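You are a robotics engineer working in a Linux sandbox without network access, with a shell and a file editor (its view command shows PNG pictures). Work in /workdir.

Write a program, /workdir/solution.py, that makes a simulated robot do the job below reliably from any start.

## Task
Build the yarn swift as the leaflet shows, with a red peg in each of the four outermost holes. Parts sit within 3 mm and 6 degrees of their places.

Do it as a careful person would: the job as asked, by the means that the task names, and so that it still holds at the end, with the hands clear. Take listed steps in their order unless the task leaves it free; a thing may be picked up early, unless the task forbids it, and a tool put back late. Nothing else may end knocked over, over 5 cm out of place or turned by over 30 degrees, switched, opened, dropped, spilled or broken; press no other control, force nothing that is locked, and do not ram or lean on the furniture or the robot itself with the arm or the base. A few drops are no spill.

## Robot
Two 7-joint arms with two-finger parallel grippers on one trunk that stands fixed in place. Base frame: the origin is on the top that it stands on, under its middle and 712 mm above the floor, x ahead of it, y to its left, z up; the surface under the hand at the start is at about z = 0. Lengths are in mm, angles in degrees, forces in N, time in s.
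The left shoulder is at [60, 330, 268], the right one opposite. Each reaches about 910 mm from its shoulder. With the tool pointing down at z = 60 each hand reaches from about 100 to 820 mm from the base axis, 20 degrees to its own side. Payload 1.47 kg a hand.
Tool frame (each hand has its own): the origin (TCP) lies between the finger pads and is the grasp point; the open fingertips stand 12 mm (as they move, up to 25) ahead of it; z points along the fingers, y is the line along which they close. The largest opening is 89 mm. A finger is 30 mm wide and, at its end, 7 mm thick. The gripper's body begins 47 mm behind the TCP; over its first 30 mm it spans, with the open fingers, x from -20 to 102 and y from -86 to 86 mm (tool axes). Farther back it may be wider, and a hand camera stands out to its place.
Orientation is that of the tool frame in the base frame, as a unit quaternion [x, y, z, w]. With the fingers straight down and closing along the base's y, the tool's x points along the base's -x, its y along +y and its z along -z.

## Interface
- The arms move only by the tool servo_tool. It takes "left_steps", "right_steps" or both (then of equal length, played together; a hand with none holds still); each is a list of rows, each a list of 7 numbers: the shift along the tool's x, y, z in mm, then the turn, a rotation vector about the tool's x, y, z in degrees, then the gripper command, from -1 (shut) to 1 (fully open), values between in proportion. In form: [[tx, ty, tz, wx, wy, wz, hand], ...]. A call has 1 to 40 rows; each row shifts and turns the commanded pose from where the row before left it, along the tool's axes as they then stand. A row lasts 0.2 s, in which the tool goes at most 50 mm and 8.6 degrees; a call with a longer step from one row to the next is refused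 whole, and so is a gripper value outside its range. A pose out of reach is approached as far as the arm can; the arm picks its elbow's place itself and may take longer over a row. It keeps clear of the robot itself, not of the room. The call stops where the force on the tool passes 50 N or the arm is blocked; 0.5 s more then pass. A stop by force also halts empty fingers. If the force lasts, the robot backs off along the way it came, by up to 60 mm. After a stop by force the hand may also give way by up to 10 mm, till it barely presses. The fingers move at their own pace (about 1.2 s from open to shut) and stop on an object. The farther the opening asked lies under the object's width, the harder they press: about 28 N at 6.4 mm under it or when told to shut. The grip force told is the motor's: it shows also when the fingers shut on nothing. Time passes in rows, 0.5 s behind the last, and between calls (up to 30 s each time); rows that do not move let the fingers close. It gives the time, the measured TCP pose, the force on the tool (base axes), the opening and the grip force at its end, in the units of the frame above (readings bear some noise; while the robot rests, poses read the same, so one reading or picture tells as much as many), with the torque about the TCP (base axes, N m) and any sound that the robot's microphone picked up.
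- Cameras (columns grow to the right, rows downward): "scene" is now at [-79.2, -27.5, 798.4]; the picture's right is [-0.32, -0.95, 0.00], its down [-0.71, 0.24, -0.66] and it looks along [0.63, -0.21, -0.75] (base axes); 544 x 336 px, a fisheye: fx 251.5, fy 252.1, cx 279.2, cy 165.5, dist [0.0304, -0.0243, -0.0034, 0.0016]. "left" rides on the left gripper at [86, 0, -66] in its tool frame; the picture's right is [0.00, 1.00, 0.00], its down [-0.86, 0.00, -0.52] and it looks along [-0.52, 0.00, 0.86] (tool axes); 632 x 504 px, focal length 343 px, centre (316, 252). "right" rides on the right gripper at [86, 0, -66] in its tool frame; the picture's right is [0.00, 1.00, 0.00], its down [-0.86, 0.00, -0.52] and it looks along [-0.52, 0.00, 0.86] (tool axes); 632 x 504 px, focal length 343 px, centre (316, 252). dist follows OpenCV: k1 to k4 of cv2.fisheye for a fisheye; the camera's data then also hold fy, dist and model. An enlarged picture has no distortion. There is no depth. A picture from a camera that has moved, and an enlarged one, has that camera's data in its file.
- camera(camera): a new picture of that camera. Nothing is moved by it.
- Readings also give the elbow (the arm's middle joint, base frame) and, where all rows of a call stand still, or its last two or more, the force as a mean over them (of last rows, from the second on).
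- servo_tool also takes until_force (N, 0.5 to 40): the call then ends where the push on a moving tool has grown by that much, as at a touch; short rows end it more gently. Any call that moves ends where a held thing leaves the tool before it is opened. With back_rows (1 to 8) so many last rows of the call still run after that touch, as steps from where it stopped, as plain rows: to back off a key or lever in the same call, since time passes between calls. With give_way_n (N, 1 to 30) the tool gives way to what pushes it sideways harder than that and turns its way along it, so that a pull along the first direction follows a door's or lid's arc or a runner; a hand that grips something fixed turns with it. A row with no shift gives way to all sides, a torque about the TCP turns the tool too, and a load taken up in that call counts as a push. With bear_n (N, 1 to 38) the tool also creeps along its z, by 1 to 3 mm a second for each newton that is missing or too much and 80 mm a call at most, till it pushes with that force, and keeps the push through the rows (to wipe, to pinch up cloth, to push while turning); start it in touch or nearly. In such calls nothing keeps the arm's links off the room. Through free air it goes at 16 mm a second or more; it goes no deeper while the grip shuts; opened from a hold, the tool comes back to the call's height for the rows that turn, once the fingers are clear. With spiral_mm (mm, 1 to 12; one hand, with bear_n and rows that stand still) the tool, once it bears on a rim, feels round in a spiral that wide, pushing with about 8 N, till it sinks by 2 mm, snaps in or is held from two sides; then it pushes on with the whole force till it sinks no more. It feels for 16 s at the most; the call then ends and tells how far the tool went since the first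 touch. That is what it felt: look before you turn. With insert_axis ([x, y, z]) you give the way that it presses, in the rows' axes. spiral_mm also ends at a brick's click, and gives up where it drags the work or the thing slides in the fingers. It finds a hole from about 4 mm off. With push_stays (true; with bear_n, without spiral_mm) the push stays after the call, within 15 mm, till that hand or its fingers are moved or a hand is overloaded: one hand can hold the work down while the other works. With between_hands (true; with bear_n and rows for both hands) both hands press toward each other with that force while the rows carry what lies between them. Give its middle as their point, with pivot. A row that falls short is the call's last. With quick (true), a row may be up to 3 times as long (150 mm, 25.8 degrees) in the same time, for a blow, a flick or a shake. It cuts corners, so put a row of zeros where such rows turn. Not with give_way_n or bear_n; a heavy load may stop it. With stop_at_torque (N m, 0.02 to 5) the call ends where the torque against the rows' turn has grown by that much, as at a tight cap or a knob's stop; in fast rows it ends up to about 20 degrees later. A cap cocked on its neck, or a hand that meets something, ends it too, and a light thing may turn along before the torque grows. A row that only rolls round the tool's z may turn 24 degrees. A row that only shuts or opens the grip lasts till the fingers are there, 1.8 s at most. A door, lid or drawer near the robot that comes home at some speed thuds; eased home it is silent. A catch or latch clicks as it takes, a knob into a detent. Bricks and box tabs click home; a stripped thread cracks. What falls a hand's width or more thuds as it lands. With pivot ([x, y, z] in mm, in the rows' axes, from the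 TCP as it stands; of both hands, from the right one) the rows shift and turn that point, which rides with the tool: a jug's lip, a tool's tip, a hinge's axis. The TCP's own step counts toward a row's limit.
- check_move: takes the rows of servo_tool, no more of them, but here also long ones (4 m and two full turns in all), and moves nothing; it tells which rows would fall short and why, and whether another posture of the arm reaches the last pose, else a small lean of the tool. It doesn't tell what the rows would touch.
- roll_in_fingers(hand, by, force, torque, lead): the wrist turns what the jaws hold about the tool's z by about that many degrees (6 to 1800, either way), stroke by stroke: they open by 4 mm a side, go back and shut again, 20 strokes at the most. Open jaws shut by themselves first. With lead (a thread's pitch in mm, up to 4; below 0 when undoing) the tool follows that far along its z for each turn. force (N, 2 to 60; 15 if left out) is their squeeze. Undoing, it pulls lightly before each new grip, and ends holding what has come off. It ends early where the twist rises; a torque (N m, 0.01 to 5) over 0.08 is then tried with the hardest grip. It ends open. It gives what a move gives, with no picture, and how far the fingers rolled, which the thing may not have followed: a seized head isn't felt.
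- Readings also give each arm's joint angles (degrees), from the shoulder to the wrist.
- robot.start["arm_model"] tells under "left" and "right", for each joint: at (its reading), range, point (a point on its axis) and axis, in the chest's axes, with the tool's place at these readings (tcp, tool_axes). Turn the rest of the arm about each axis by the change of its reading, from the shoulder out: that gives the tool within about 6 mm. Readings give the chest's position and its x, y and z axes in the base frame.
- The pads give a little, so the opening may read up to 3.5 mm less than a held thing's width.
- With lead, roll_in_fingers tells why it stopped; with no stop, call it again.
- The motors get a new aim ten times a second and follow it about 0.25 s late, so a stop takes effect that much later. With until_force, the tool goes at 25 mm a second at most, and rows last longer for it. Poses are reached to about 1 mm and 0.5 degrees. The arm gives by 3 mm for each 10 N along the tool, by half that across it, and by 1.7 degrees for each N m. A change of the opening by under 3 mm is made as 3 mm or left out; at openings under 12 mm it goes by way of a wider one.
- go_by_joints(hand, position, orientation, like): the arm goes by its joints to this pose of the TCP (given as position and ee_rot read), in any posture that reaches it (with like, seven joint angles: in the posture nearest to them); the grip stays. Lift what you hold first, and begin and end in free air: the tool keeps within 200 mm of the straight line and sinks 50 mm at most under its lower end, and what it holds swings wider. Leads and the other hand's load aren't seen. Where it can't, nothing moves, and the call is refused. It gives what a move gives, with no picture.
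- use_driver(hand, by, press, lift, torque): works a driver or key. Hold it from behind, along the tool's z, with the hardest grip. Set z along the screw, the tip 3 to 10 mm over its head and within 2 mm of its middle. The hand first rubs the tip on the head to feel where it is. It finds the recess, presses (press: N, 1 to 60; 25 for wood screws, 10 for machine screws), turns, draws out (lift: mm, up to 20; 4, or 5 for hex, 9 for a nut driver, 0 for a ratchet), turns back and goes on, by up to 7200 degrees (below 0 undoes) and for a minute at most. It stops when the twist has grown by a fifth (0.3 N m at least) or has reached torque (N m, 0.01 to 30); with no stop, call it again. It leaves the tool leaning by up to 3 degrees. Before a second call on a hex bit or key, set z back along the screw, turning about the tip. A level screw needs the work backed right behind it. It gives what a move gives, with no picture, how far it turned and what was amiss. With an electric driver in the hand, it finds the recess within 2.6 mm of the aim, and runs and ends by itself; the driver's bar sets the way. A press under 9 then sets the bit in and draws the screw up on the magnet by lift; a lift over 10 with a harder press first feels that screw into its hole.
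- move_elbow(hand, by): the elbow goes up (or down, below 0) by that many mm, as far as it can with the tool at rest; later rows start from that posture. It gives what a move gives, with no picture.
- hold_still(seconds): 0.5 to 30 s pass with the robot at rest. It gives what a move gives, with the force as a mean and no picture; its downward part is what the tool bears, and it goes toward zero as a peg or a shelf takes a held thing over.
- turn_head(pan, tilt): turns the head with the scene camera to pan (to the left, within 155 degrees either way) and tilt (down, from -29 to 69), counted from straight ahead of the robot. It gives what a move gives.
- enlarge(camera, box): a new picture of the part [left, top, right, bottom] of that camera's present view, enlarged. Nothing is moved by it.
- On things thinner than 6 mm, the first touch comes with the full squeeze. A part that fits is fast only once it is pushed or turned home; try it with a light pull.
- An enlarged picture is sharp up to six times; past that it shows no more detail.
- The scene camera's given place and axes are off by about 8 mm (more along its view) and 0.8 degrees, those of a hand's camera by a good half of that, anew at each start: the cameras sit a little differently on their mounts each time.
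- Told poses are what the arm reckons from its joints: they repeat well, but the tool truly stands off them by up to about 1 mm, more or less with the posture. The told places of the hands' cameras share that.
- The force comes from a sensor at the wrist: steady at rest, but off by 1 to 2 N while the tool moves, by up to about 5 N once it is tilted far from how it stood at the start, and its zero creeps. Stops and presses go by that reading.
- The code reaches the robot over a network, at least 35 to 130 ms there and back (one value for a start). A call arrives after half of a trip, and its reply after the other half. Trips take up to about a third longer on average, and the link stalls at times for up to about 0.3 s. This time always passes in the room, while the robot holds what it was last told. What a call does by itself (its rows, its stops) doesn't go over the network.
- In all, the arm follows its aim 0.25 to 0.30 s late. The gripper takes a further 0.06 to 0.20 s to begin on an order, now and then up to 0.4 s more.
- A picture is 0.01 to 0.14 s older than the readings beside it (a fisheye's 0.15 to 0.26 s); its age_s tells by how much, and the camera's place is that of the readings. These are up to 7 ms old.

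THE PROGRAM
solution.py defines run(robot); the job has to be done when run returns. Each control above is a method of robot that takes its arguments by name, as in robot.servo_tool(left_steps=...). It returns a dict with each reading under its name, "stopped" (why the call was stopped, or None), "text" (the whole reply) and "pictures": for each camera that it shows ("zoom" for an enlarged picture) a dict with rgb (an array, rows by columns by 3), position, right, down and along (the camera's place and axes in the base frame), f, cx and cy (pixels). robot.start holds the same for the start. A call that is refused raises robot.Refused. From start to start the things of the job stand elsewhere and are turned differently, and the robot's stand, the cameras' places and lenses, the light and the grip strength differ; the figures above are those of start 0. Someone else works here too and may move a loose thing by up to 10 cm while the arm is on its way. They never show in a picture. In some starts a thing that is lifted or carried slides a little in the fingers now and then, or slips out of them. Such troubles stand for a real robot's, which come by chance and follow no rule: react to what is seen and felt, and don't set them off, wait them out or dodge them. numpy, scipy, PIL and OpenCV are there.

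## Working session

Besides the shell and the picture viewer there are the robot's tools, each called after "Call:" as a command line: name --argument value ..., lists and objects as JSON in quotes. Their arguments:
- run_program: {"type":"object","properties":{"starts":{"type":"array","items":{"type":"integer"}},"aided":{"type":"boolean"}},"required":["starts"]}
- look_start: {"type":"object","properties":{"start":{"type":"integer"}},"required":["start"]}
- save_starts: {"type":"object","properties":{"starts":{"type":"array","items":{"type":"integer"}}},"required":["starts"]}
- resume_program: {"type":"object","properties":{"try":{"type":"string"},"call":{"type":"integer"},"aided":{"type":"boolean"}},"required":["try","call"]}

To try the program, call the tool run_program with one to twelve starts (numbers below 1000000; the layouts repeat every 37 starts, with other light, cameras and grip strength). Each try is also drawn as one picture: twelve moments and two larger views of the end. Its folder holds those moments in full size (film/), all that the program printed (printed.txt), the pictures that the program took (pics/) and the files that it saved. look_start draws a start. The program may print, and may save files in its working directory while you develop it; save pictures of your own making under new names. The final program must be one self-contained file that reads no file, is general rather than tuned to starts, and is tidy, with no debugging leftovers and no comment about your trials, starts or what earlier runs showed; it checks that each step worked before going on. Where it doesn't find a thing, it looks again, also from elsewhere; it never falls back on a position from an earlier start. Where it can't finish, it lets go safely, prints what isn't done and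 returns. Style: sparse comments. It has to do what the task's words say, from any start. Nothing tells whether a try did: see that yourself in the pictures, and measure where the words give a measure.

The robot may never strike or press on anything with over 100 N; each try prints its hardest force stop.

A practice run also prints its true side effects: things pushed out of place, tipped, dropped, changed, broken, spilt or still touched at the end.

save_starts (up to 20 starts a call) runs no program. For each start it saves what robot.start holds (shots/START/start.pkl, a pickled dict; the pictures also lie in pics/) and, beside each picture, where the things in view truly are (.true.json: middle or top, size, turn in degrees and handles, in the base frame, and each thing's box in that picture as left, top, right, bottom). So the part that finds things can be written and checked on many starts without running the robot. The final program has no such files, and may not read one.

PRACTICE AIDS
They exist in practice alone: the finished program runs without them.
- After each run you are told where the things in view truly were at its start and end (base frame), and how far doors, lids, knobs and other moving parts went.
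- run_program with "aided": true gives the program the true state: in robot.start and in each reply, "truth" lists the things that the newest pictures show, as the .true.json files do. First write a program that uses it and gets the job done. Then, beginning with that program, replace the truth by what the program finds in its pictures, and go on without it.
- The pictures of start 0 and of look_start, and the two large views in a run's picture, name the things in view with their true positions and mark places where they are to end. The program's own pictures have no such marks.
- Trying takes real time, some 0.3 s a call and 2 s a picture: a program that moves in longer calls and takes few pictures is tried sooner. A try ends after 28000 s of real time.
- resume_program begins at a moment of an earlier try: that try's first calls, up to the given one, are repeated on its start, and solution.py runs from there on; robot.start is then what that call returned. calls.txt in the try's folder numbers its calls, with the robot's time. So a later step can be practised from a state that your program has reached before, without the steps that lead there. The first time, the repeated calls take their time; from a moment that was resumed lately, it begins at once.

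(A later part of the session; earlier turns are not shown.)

View /workdir/pics/a.png

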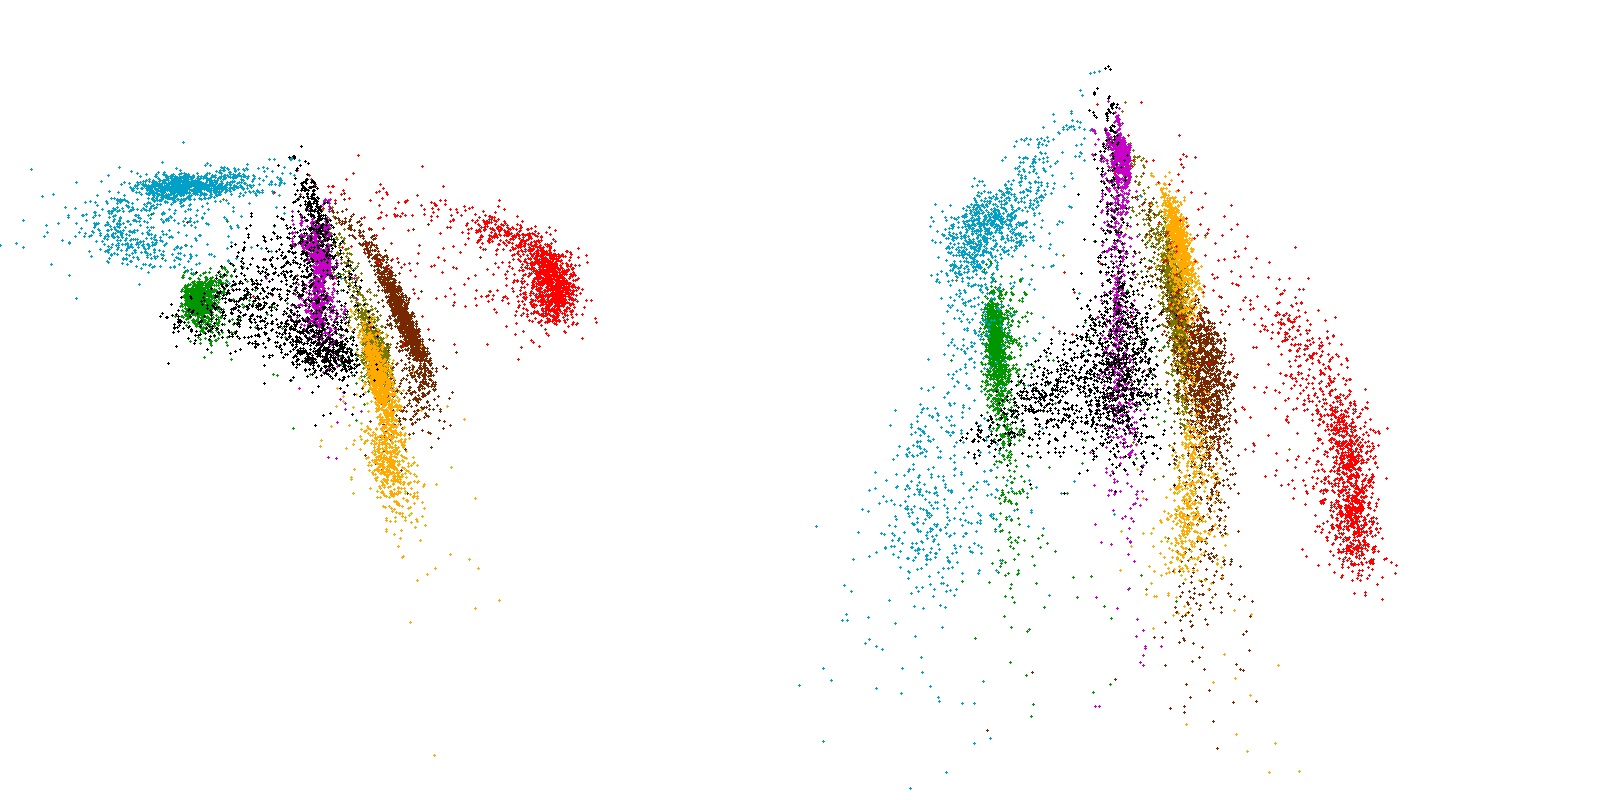

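```bash
cd /workdir && ls -la . src dev runs && cat src/a_geometry.py src/b_shapes.py src/c_vision.py
```

```text
.:
total 52
drwxr-xr-x  8 agent agent 4096 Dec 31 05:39 .
drwxr-xr-x 22 root  root  4096 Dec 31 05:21 ..
drwxr-xr-x  2 agent agent 4096 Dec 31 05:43 dev
-rw-r--r--  1 agent agent  690 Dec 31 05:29 mont.py
drwxr-xr-x  2 agent agent 4096 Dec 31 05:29 pics
drwxr-xr-x 20 agent agent 4096 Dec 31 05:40 runs
drwxr-xr-x 39 agent agent 4096 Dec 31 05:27 shots
-rw-r--r--  1 agent agent 6151 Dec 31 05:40 solution.py
drwxr-xr-x  2 agent agent 4096 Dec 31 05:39 src
drwxr-xr-x  3 agent agent 4096 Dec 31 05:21 start0
-rw-r--r--  1 agent agent  456 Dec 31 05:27 tab.py

dev:
total 36
drwxr-xr-x 2 agent agent 4096 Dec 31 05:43 .
drwxr-xr-x 8 agent agent 4096 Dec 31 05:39 ..
-rw-r--r-- 1 agent agent 1439 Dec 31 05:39 cal1.py
-rw-r--r-- 1 agent agent 2554 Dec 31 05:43 col.py
-rw-r--r-- 1 agent agent 1060 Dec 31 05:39 common.py
-rw-r--r-- 1 agent agent 1568 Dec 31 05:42 dim.py
-rw-r--r-- 1 agent agent 2637 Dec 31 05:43 dim2.py
-rw-r--r-- 1 agent agent 3670 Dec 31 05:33 mini.py
-rw-r--r-- 1 agent agent 1195 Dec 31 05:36 o1.py

runs:
total 80
drwxr-xr-x 20 agent agent 4096 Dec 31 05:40 .
drwxr-xr-x  8 agent agent 4096 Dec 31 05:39 ..
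drwxr-xr-x  3 agent agent 4096 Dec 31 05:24 002_start1
drwxr-xr-x  4 agent agent 4096 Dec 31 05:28 004_start0
drwxr-xr-x  4 agent agent 4096 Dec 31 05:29 005_start0
drwxr-xr-x  4 agent agent 4096 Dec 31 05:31 006_start12
drwxr-xr-x  4 agent agent 4096 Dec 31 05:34 007_start0
drwxr-xr-x  4 agent agent 4096 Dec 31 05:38 008_start1
drwxr-xr-x  4 agent agent 4096 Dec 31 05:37 008_start10
drwxr-xr-x  4 agent agent 4096 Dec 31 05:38 008_start12
drwxr-xr-x  4 agent agent 4096 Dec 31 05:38 008_start14
drwxr-xr-x  4 agent agent 4096 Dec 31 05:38 008_start16
drwxr-xr-x  4 agent agent 4096 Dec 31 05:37 008_start19
drwxr-xr-x  4 agent agent 4096 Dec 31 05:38 008_start2
drwxr-xr-x  4 agent agent 4096 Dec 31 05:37 008_start22
drwxr-xr-x  4 agent agent 4096 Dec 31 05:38 008_start26
drwxr-xr-x  4 agent agent 4096 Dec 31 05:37 008_start3
drwxr-xr-x  4 agent agent 4096 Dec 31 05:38 008_start30
drwxr-xr-x  4 agent agent 4096 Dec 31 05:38 008_start5
drwxr-xr-x  4 agent agent 4096 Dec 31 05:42 009_start1

src:
total 28
drwxr-xr-x 2 agent agent 4096 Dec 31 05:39 .
drwxr-xr-x 8 agent agent 4096 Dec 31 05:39 ..
-rw-r--r-- 1 agent agent 3529 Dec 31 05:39 a_geometry.py
-rw-r--r-- 1 agent agent 7092 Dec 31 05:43 b_shapes.py
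-rw-r--r-- 1 agent agent 6170 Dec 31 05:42 c_vision.py
"""Builds the yarn swift: cross foot, spindle, collar, plain arm, teal arm, four pegs.

Poses are 4x4 matrices in the base frame; lengths are in mm, angles in degrees.
"""
import itertools
from functools import cached_property

import cv2
import numpy as np
from scipy.spatial.transform import Rotation


# ---------------------------------------------------------------- geometry

def frame(axes, origin):
    T = np.eye(4)
    T[:3, :3], T[:3, 3] = axes, origin
    return T


def shift(x=0.0, y=0.0, z=0.0):
    return frame(np.eye(3), (x, y, z))


def turn(x=0.0, y=0.0, z=0.0):
    return twist((0, 0, 0, x, y, z))


def twist(v):
    return frame(cv2.Rodrigues(np.radians(np.array(v[3:6], float)))[0], v[:3])


def untwist(T):
    return np.r_[T[:3, 3], Rotation.from_matrix(T[:3, :3]).as_rotvec(degrees=True)]


def inv(T):
    return frame(T[:3, :3].T, -T[:3, :3].T @ T[:3, 3])


def apply(T, points):
    return np.asarray(points) @ np.swapaxes(T[..., :3, :3], -1, -2) + (
        T[:3, 3] if T.ndim == 2 else T[..., None, :3, 3])


def norm(v):
    return np.sqrt(np.einsum("...i,...i->...", v, v))


def unit(v):
    return v / np.maximum(norm(v), 1e-9)[..., None]


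def wrap(angle, period=360.0):
    return (angle + period / 2) % period - period / 2


def heading(v):
    return np.degrees(np.arctan2(v[1], v[0]))


def angle(a, b):
    return np.degrees(np.arccos(np.clip(np.dot(a, b), -1, 1)))


def spread(low, high, pitch):
    n = max(1, int(round(abs(high - low) / pitch)))
    return low + (high - low) * (np.arange(n) + 0.5) / n


UP = np.array([0.0, 0.0, 1.0])


class Solid:
    """A box, or a cylinder along its z."""

    def __init__(self, pose, half, is_round=False):
        self.pose, self.half, self.is_round = pose, np.array(half, float), is_round

    def moved(self, T):
        return Solid(T @ self.pose, self.half, self.is_round)

    def distance(self, points):
        q = np.abs(apply(inv(self.pose), points))
        if self.is_round:
            q = np.stack([norm(q[..., :2]), q[..., 2]], -1) - self.half[1:]
        else:
            q = q - self.half
        return norm(np.maximum(q, 0)) + np.minimum(q.max(-1), 0)

    def hides(self, points, eye, grow=0.0):
        to_local = inv(self.pose)
        e = apply(to_local, eye)
        d = apply(to_local, points) - e + 1e-7
        half = self.half + grow
        a, b = (-half - e) / d, (half - e) / d
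        near, far = np.minimum(a, b), np.maximum(a, b)
        if self.is_round:
            dd = norm(d[..., :2]) ** 2
            mid = -(d[..., :2] @ e[:2]) / dd
            root = mid ** 2 - (e[:2] @ e[:2] - half[0] ** 2) / dd
            root = np.sign(root) * np.sqrt(np.abs(root))
            near[..., :2], far[..., :2] = (mid - root)[..., None], (mid + root)[..., None]
        return np.maximum(near.max(-1), 0) < np.minimum(far.min(-1), 1)


def box(x, y, z):
    low, high = np.array([x, y, z], float).T
    return Solid(shift(*(low + high) / 2), np.abs(high - low) / 2)


def post(x, y, radius, z):
    return Solid(shift(x, y, (z[0] + z[1]) / 2), (radius, radius, abs(z[1] - z[0]) / 2), True)


def surface(solid, pitch):
    """Points all over a solid, its edges included."""
    axes = [np.linspace(-h, h, int(np.ceil(2 * h / pitch)) + 1) for h in solid.half]
    grid = np.stack(np.meshgrid(*axes), -1).reshape(-1, 3)
    grid = grid[(np.abs(grid) > solid.half - 1e-6).any(1)]
    if solid.is_round:
        grid[:, :2] = unit(grid[:, :2]) * np.abs(grid[:, :2]).max(1)[:, None]
    return apply(solid.pose, grid)


# ---------------------------------------------------------------- the kit

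X, Y, Z = np.eye(3)


def line_edge(a, b, first, second, pitch=4.0):
    """Samples of an edge: point, tangent and the normals of its two faces."""
    a, b = np.array(a, float), np.array(b, float)
    length = norm(b - a)
    return [(a + (b - a) * s / length, unit(b - a), first, second)
            for s in spread(1, length - 1, pitch)]


def ring_edge(centre, radius, normal, count=20):
    return [(centre + radius * (np.cos(a) * X + np.sin(a) * Y), np.cos(a) * Y - np.sin(a) * X,
             normal, normal) for a in np.arange(count) * 2 * np.pi / count]


def facing(edges, eye):
    sight = unit(eye - edges[:, 0])
    return np.einsum("nki,ni->nk", edges[:, 2:], sight)


class Bar:
    """A bar along x with a half lap in its middle, open to +z (lap=1) or -z (lap=-1)."""

    is_round = False

    def __init__(self, colour, size, lap, bore, peg_holes=()):
        self.colour, self.half, self.lap = colour, np.array(size) / 2, lap
        l, w, h = self.half
        gap, bevel = w + 0.4, 2.0
        top = lap * Z
        self.solids = [box((-l, -gap), (-w, w), (-h, h)), box((gap, l), (-w, w), (-h, h)),
                       box((-gap - 1, gap + 1), (-w, w), (0, -lap * h))]
        edges = []
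        for s in (-1, 1):
            edges += line_edge((-l, s * w, -lap * h), (l, s * w, -lap * h), s * Y, -top)
            edges += line_edge((-gap, s * w, 0), (gap, s * w, 0), s * Y, top)
            edges += line_edge((s * gap, -w, 0), (s * gap, w, 0), top, top)
            x = s * (gap + bevel)
            edges += line_edge((x, -w, lap * h), (x, w, lap * h), top, top)
            for t in (-1, 1):
                edges += line_edge((x, t * w, lap * h), (s * l, t * w, lap * h), t * Y, top)
                edges += line_edge((s * l, -w, t * h), (s * l, w, t * h), s * X, t * Z, 2)
                edges += line_edge((s * l, t * w, -h), (s * l, t * w, h), s * X, t * Y, 2)
                edges += line_edge((s * gap, t * w, 0), (s * gap, t * w, lap * (h - bevel)),
                                   -s * X, t * Y, 2)
        holes = [(0 * Z, bore / 2, top), (-h * top, bore / 2, -top)]
        holes += [(s * x * X + t * h * Z, 5.3, t * Z)
                  for x in peg_holes for s in (-1, 1) for t in (-1, 1)]
        for hole in holes:
            edges += ring_edge(*hole)
        self.edges = np.array(edges)
        self.holes = np.array([(centre, normal) for centre, _, normal in holes])

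    def outline(self, eye):
        edges = self.edges[facing(self.edges, eye).max(1) > 0.05]
        hidden = np.any([s.hides(edges[:, 0], eye, -0.6) for s in self.solids], 0)
        return edges[~hidden, 0], edges[~hidden, 1]


class Turned:
    """A turned part along z, given by its profile of (radius, z) from the bottom up."""

    is_round = True

    def __init__(self, colour, profile, solids, bore=0.0):
        self.colour, self.profile, self.solids = colour, np.array(profile, float), solids
        r, z = self.profile.T
        self.half = np.array([r.max(), r.max(), z.max()])
        closed = np.vstack([(0, z[0]), self.profile, (0, z[-1])])
        along = unit(np.diff(closed, axis=0))
        normals = along[:, ::-1] * (1, -1)
        rims = []
        for (radius, height), below, above in zip(self.profile, normals, normals[1:]):
            for point, tangent, _, _ in ring_edge(height * Z, radius, Z, int(12 + 2 * radius)):
                out = unit(point * (1, 1, 0))
                rims.append((point, tangent, below[0] * out + below[1] * Z,
                             above[0] * out + above[1] * Z))
        holes = [(z[0] * Z, -Z), (z[-1] * Z, Z)] if bore else []
        for centre, normal in holes:
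            rims += ring_edge(centre, bore / 2, normal)
        self.holes = np.array(holes).reshape(-1, 2, 3)
        self.edges = np.array(rims)
        self.flanks = np.array([(*(a + (b - a) * s / norm(b - a)), *normal)
                                for a, b, normal in zip(self.profile, self.profile[1:], normals[1:])
                                for s in spread(0, norm(b - a), 2.0) if normal[0] > 0.1])

    def outline(self, eye):
        faces = facing(self.edges, eye)
        sharp = np.einsum("ni,ni->n", self.edges[:, 2], self.edges[:, 3])
        crease = (sharp < 0.6) | (sharp > 0.9999)
        rims = self.edges[(faces.max(1) > 0) & ((faces.min(1) < 0) | crease)]
        r, z, nr, nz = self.flanks.T
        cosine = (r - nz * (eye[2] - z) / nr) / max(norm(eye[:2]), 1e-6)
        seen = np.abs(cosine) < 1
        points, tangents = [rims[:, 0]], [rims[:, 1]]
        for side in (-1, 1):
            a = np.arctan2(eye[1], eye[0]) + side * np.arccos(np.clip(cosine, -1, 1))
            points.append(np.stack([r * np.cos(a), r * np.sin(a), z], 1)[seen])
            tangents.append(np.stack([-nz * np.cos(a), -nz * np.sin(a), nr], 1)[seen])
        points, tangents = np.vstack(points), np.vstack(tangents)
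        ray = points[:, None] + unit(eye - points)[:, None] * np.arange(1.5, 100, 2)[:, None]
        limit = np.interp(ray[..., 2], self.profile[:, 1], self.profile[:, 0], -1, -1)
        free = (norm(ray[..., :2]) > limit - 0.2).all(1)
        return points[free], tangents[free]


class Lines:
    """Fixed edges, or painted lines if bright."""

    def __init__(self, edges, bright=False):
        self.edges, self.bright = np.array(edges), bright

    def outline(self, eye):
        edges = self.edges[facing(self.edges, eye).max(1) > 0.05]
        return edges[:, 0], edges[:, 1]


def rectangle(x, y, half_x, half_y, z, pitch):
    corners = [(x + a * half_x, y + b * half_y, z) for a, b in ((1, 1), (1, -1), (-1, -1), (-1, 1))]
    return [e for i in range(4) for e in line_edge(corners[i - 1], corners[i], Z, Z, pitch)]


PEG_HOLES = (105, 135, 165)
BOTTOM_FOOT = Bar("brown", (220, 40, 24), 1, 13.3)
CROSS_FOOT = Bar("brown", (220, 40, 24), -1, 13.3)
PLAIN_ARM = Bar("beech", (360, 32, 18), 1, 13.4, PEG_HOLES)
TEAL_ARM = Bar("teal", (360, 32, 18), -1, 13.4, PEG_HOLES)
COLLAR = Turned("cream", [(19, -11), (20, -10), (20, 10), (19, 11)],
                [post(0, 0, 20, (-11, 11))], bore=13)
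SPINDLE = Turned("steel", [(4.1, -44), (6, -41), (6, 34.3), (3.8, 44)], [post(0, 0, 6, (-44, 44))])
PEG = Turned("red", [(3.5, -46), (4.95, -43.5), (4.95, -31), (10, -31), (10, -26.5), (7.5, -17),
                     (7.5, 26), (11, 34.5), (10.7, 41), (4.2, 46)],
             [post(0, 0, 5, (-46, -31)), post(0, 0, 10, (-31, -22)), post(0, 0, 7.5, (-22, 30)),
              post(0, 0, 11, (30, 46))])

MAT_TOP = 6.0
MAT_EDGE = Lines(rectangle(0, 0, 140, 380, MAT_TOP, 6))
MAT_GRID = Lines([((x + d, y, MAT_TOP), X, Z, Z) for x in range(-120, 120, 20)
                  for y in range(-360, 361, 20) for d in (7, 13)] +
                 [((x, y + d, MAT_TOP), Y, Z, Z) for x in range(-120, 121, 20)
                  for y in range(-360, 360, 20) for d in (7, 13)], bright=True)
JIG = shift(20, 0, 18) @ turn(z=90)
SPINDLE_STAND = shift(-10, 300, 50)
PEG_STANDS = [shift(x, y, 53) for y in (-230, -315) for x in (-10, 80)]


# ---------------------------------------------------------------- measuring in pictures

CAMERA_MOUNT = frame([[0, -0.8558, -0.5173], [1, 0, 0], [0, -0.5173, 0.8558]], (86.4, 0, -66))


def finger_reach(opening):
    """How far the fingertips stand ahead of the TCP."""
    return np.sqrt(55.0 ** 2 - (opening / 2 - 9) ** 2) - 30


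def finger_solids(opening):
    tip, y = finger_reach(opening), opening / 2
    solids = []
    for s in (-1, 1):
        solids += [box((-15, 15), (s * y, s * (y + 6.5)), (tip - 42, tip)),
                   box((-9, 9), (s * (y + 5), s * (y + 14)), (tip - 40, tip - 7)),
                   box((-14, 14), (s * (y + 1), s * (y + 19)), (-47, tip - 37))]
    return solids


class View:
    """A hand camera's picture. The lens holds that camera's mount error and focal error."""

    def __init__(self, picture, lens, opening):
        self.rgb, self.lens, self.opening = np.asarray(picture["rgb"], np.uint8), lens, opening
        axes = np.column_stack([picture[k] for k in ("right", "down", "along")])
        self.told = frame(Rotation.from_matrix(axes).as_matrix(), picture["position"])
        self.f = picture["f"]
        self.centre = np.array([picture["cx"], picture["cy"]]) - 0.5
        self.size = np.array(self.rgb.shape[1::-1])

    @property
    def pose(self):
        return self.told @ twist(self.lens)

    @property
    def tool(self):
        return self.told @ inv(CAMERA_MOUNT)

    @cached_property
    def smooth(self):
        return cv2.GaussianBlur(self.rgb.astype(np.float32), (0, 0), 0.7)

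    def project(self, points):
        q = apply(inv(self.pose), points)
        n = q[..., :2] / np.maximum(q[..., 2:], 1.0)
        return n * self.f * (1 + self.lens[6] / 100) + self.centre

    def inside(self, pixels, border=3):
        return ((pixels > border) & (pixels < self.size - 1 - border)).all(-1)

    def sees(self, points, others=()):
        seen = self.inside(self.project(points))
        eye, tool = self.pose[:3, 3], self.tool
        for solid in finger_solids(self.opening):
            seen[seen] = ~solid.moved(tool).hides(points[seen], eye, 1.0)
        for solid in others:
            seen[seen] = ~solid.hides(points[seen], eye, -0.5)
        return seen

    def outline(self, shape, pose, others=()):
        """The visible edge points of a shape, with their pixels and normals in the picture."""
        points, tangents = shape.outline(apply(inv(pose), self.pose[:3, 3]))
        seen = self.sees(apply(pose, points), others)
        points, tangents = points[seen], tangents[seen]
        pixels = self.project(apply(pose, points))
        along = unit(self.project(apply(pose, points + 0.1 * tangents)) - pixels)
        return points, pixels, along[:, ::-1] * (1, -1)

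    def offsets(self, pixels, normals, reach, bright=False):
        """How far along each normal the picture has an edge; nan where it has none."""
        if not len(pixels):
            return np.zeros(0)
        steps = np.arange(-np.ceil(reach) - 2.5, np.ceil(reach) + 2.6, 0.5)
        sideways = normals[:, ::-1] * (1, -1)
        profile = 0
        for side in (-1.5, 0, 1.5):
            at = ((pixels + side * sideways)[:, None] + steps[:, None] * normals[:, None])
            profile = profile + cv2.remap(self.smooth, at.astype(np.float32), None,
                                          cv2.INTER_CUBIC, borderMode=cv2.BORDER_REPLICATE) / 3
        if bright:
            grey = profile.sum(2)
            strength = (grey[:, 4:-4] - (grey[:, :-8] + grey[:, 8:]) / 2) / 2
            strength *= np.abs(grey[:, :-8] - grey[:, 8:]) < 2 * strength + 6
            strength = np.maximum(strength, 0)
        else:
            strength = norm(profile[:, 5:-3] - profile[:, 3:-5])
        steps = steps[5:-5]
        a, b, c = strength[:, :-2], strength[:, 1:-1], strength[:, 2:]
        merit = np.sqrt(b) * ((b >= a) & (b > c) & (b > 3)) * np.exp(-(steps / reach) ** 2)
        rows, best = np.arange(len(pixels)), merit.argmax(1)
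        a, b, c = a[rows, best], b[rows, best], c[rows, best]
        fine = 0.25 * (a - c) / np.minimum(a - 2 * b + c, -1e-6)
        return np.where(merit[rows, best] > 0, steps[best] + fine, np.nan)


def adjust(layout, sigma, reaches):
    """Robust least squares on edges.

    layout(x) lists (view, shape, pose, solids that may hide it) for the parameters x;
    sigma is the spread expected of each parameter, 0 for a fixed one.
    """
    sigma = np.array(sigma, float)
    free = np.flatnonzero(sigma)
    x = np.zeros(len(sigma))
    for reach in reaches:
        matches = []
        for view, shape, pose, others in layout(x):
            points, pixels, normals = view.outline(shape, pose, others)
            offset = view.offsets(pixels, normals, reach, getattr(shape, "bright", False))
            ok = np.isfinite(offset)
            matches.append((points[ok], (pixels + offset[:, None] * normals)[ok], normals[ok]))

        def residuals(at):
            return np.concatenate([
                ((view.project(apply(pose, points)) - pixels) * normals).sum(1)
                for (view, _, pose, _), (points, pixels, normals) in zip(layout(at), matches)])

        r = residuals(x)
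        J = np.stack([(residuals(x + 0.01 * np.eye(len(x))[i]) - r) / 0.01 for i in free], 1)
        step = np.zeros(len(free))
        for scale in (0.6, 0.4, 0.25, 0.2, 0.2):
            weight = 1 / (1 + ((r + J @ step) / (scale * reach + 0.1)) ** 2) ** 2
            weight /= max(1.0, reach / 3) ** 2
            step = -np.linalg.solve((J.T * weight) @ J + np.diag(sigma[free] ** -2),
                                    (J.T * weight) @ r + x[free] / sigma[free] ** 2)
        x[free] += step
    layout(x)
    return x


def fit(shape, pose, views, sigma, reaches=(8, 5, 3, 2, 2), others=(), axes=np.eye(3), about=None):
    """The pose nearby that matches the pictures; sigma refers to the given axes and point."""
    pivot = frame(axes, pose[:3, 3] if about is None else about)

    def posed(x):
        return pivot @ twist(x) @ inv(pivot) @ pose

    return posed(adjust(lambda x: [(v, shape, posed(x), others) for v in views], sigma, reaches))
```

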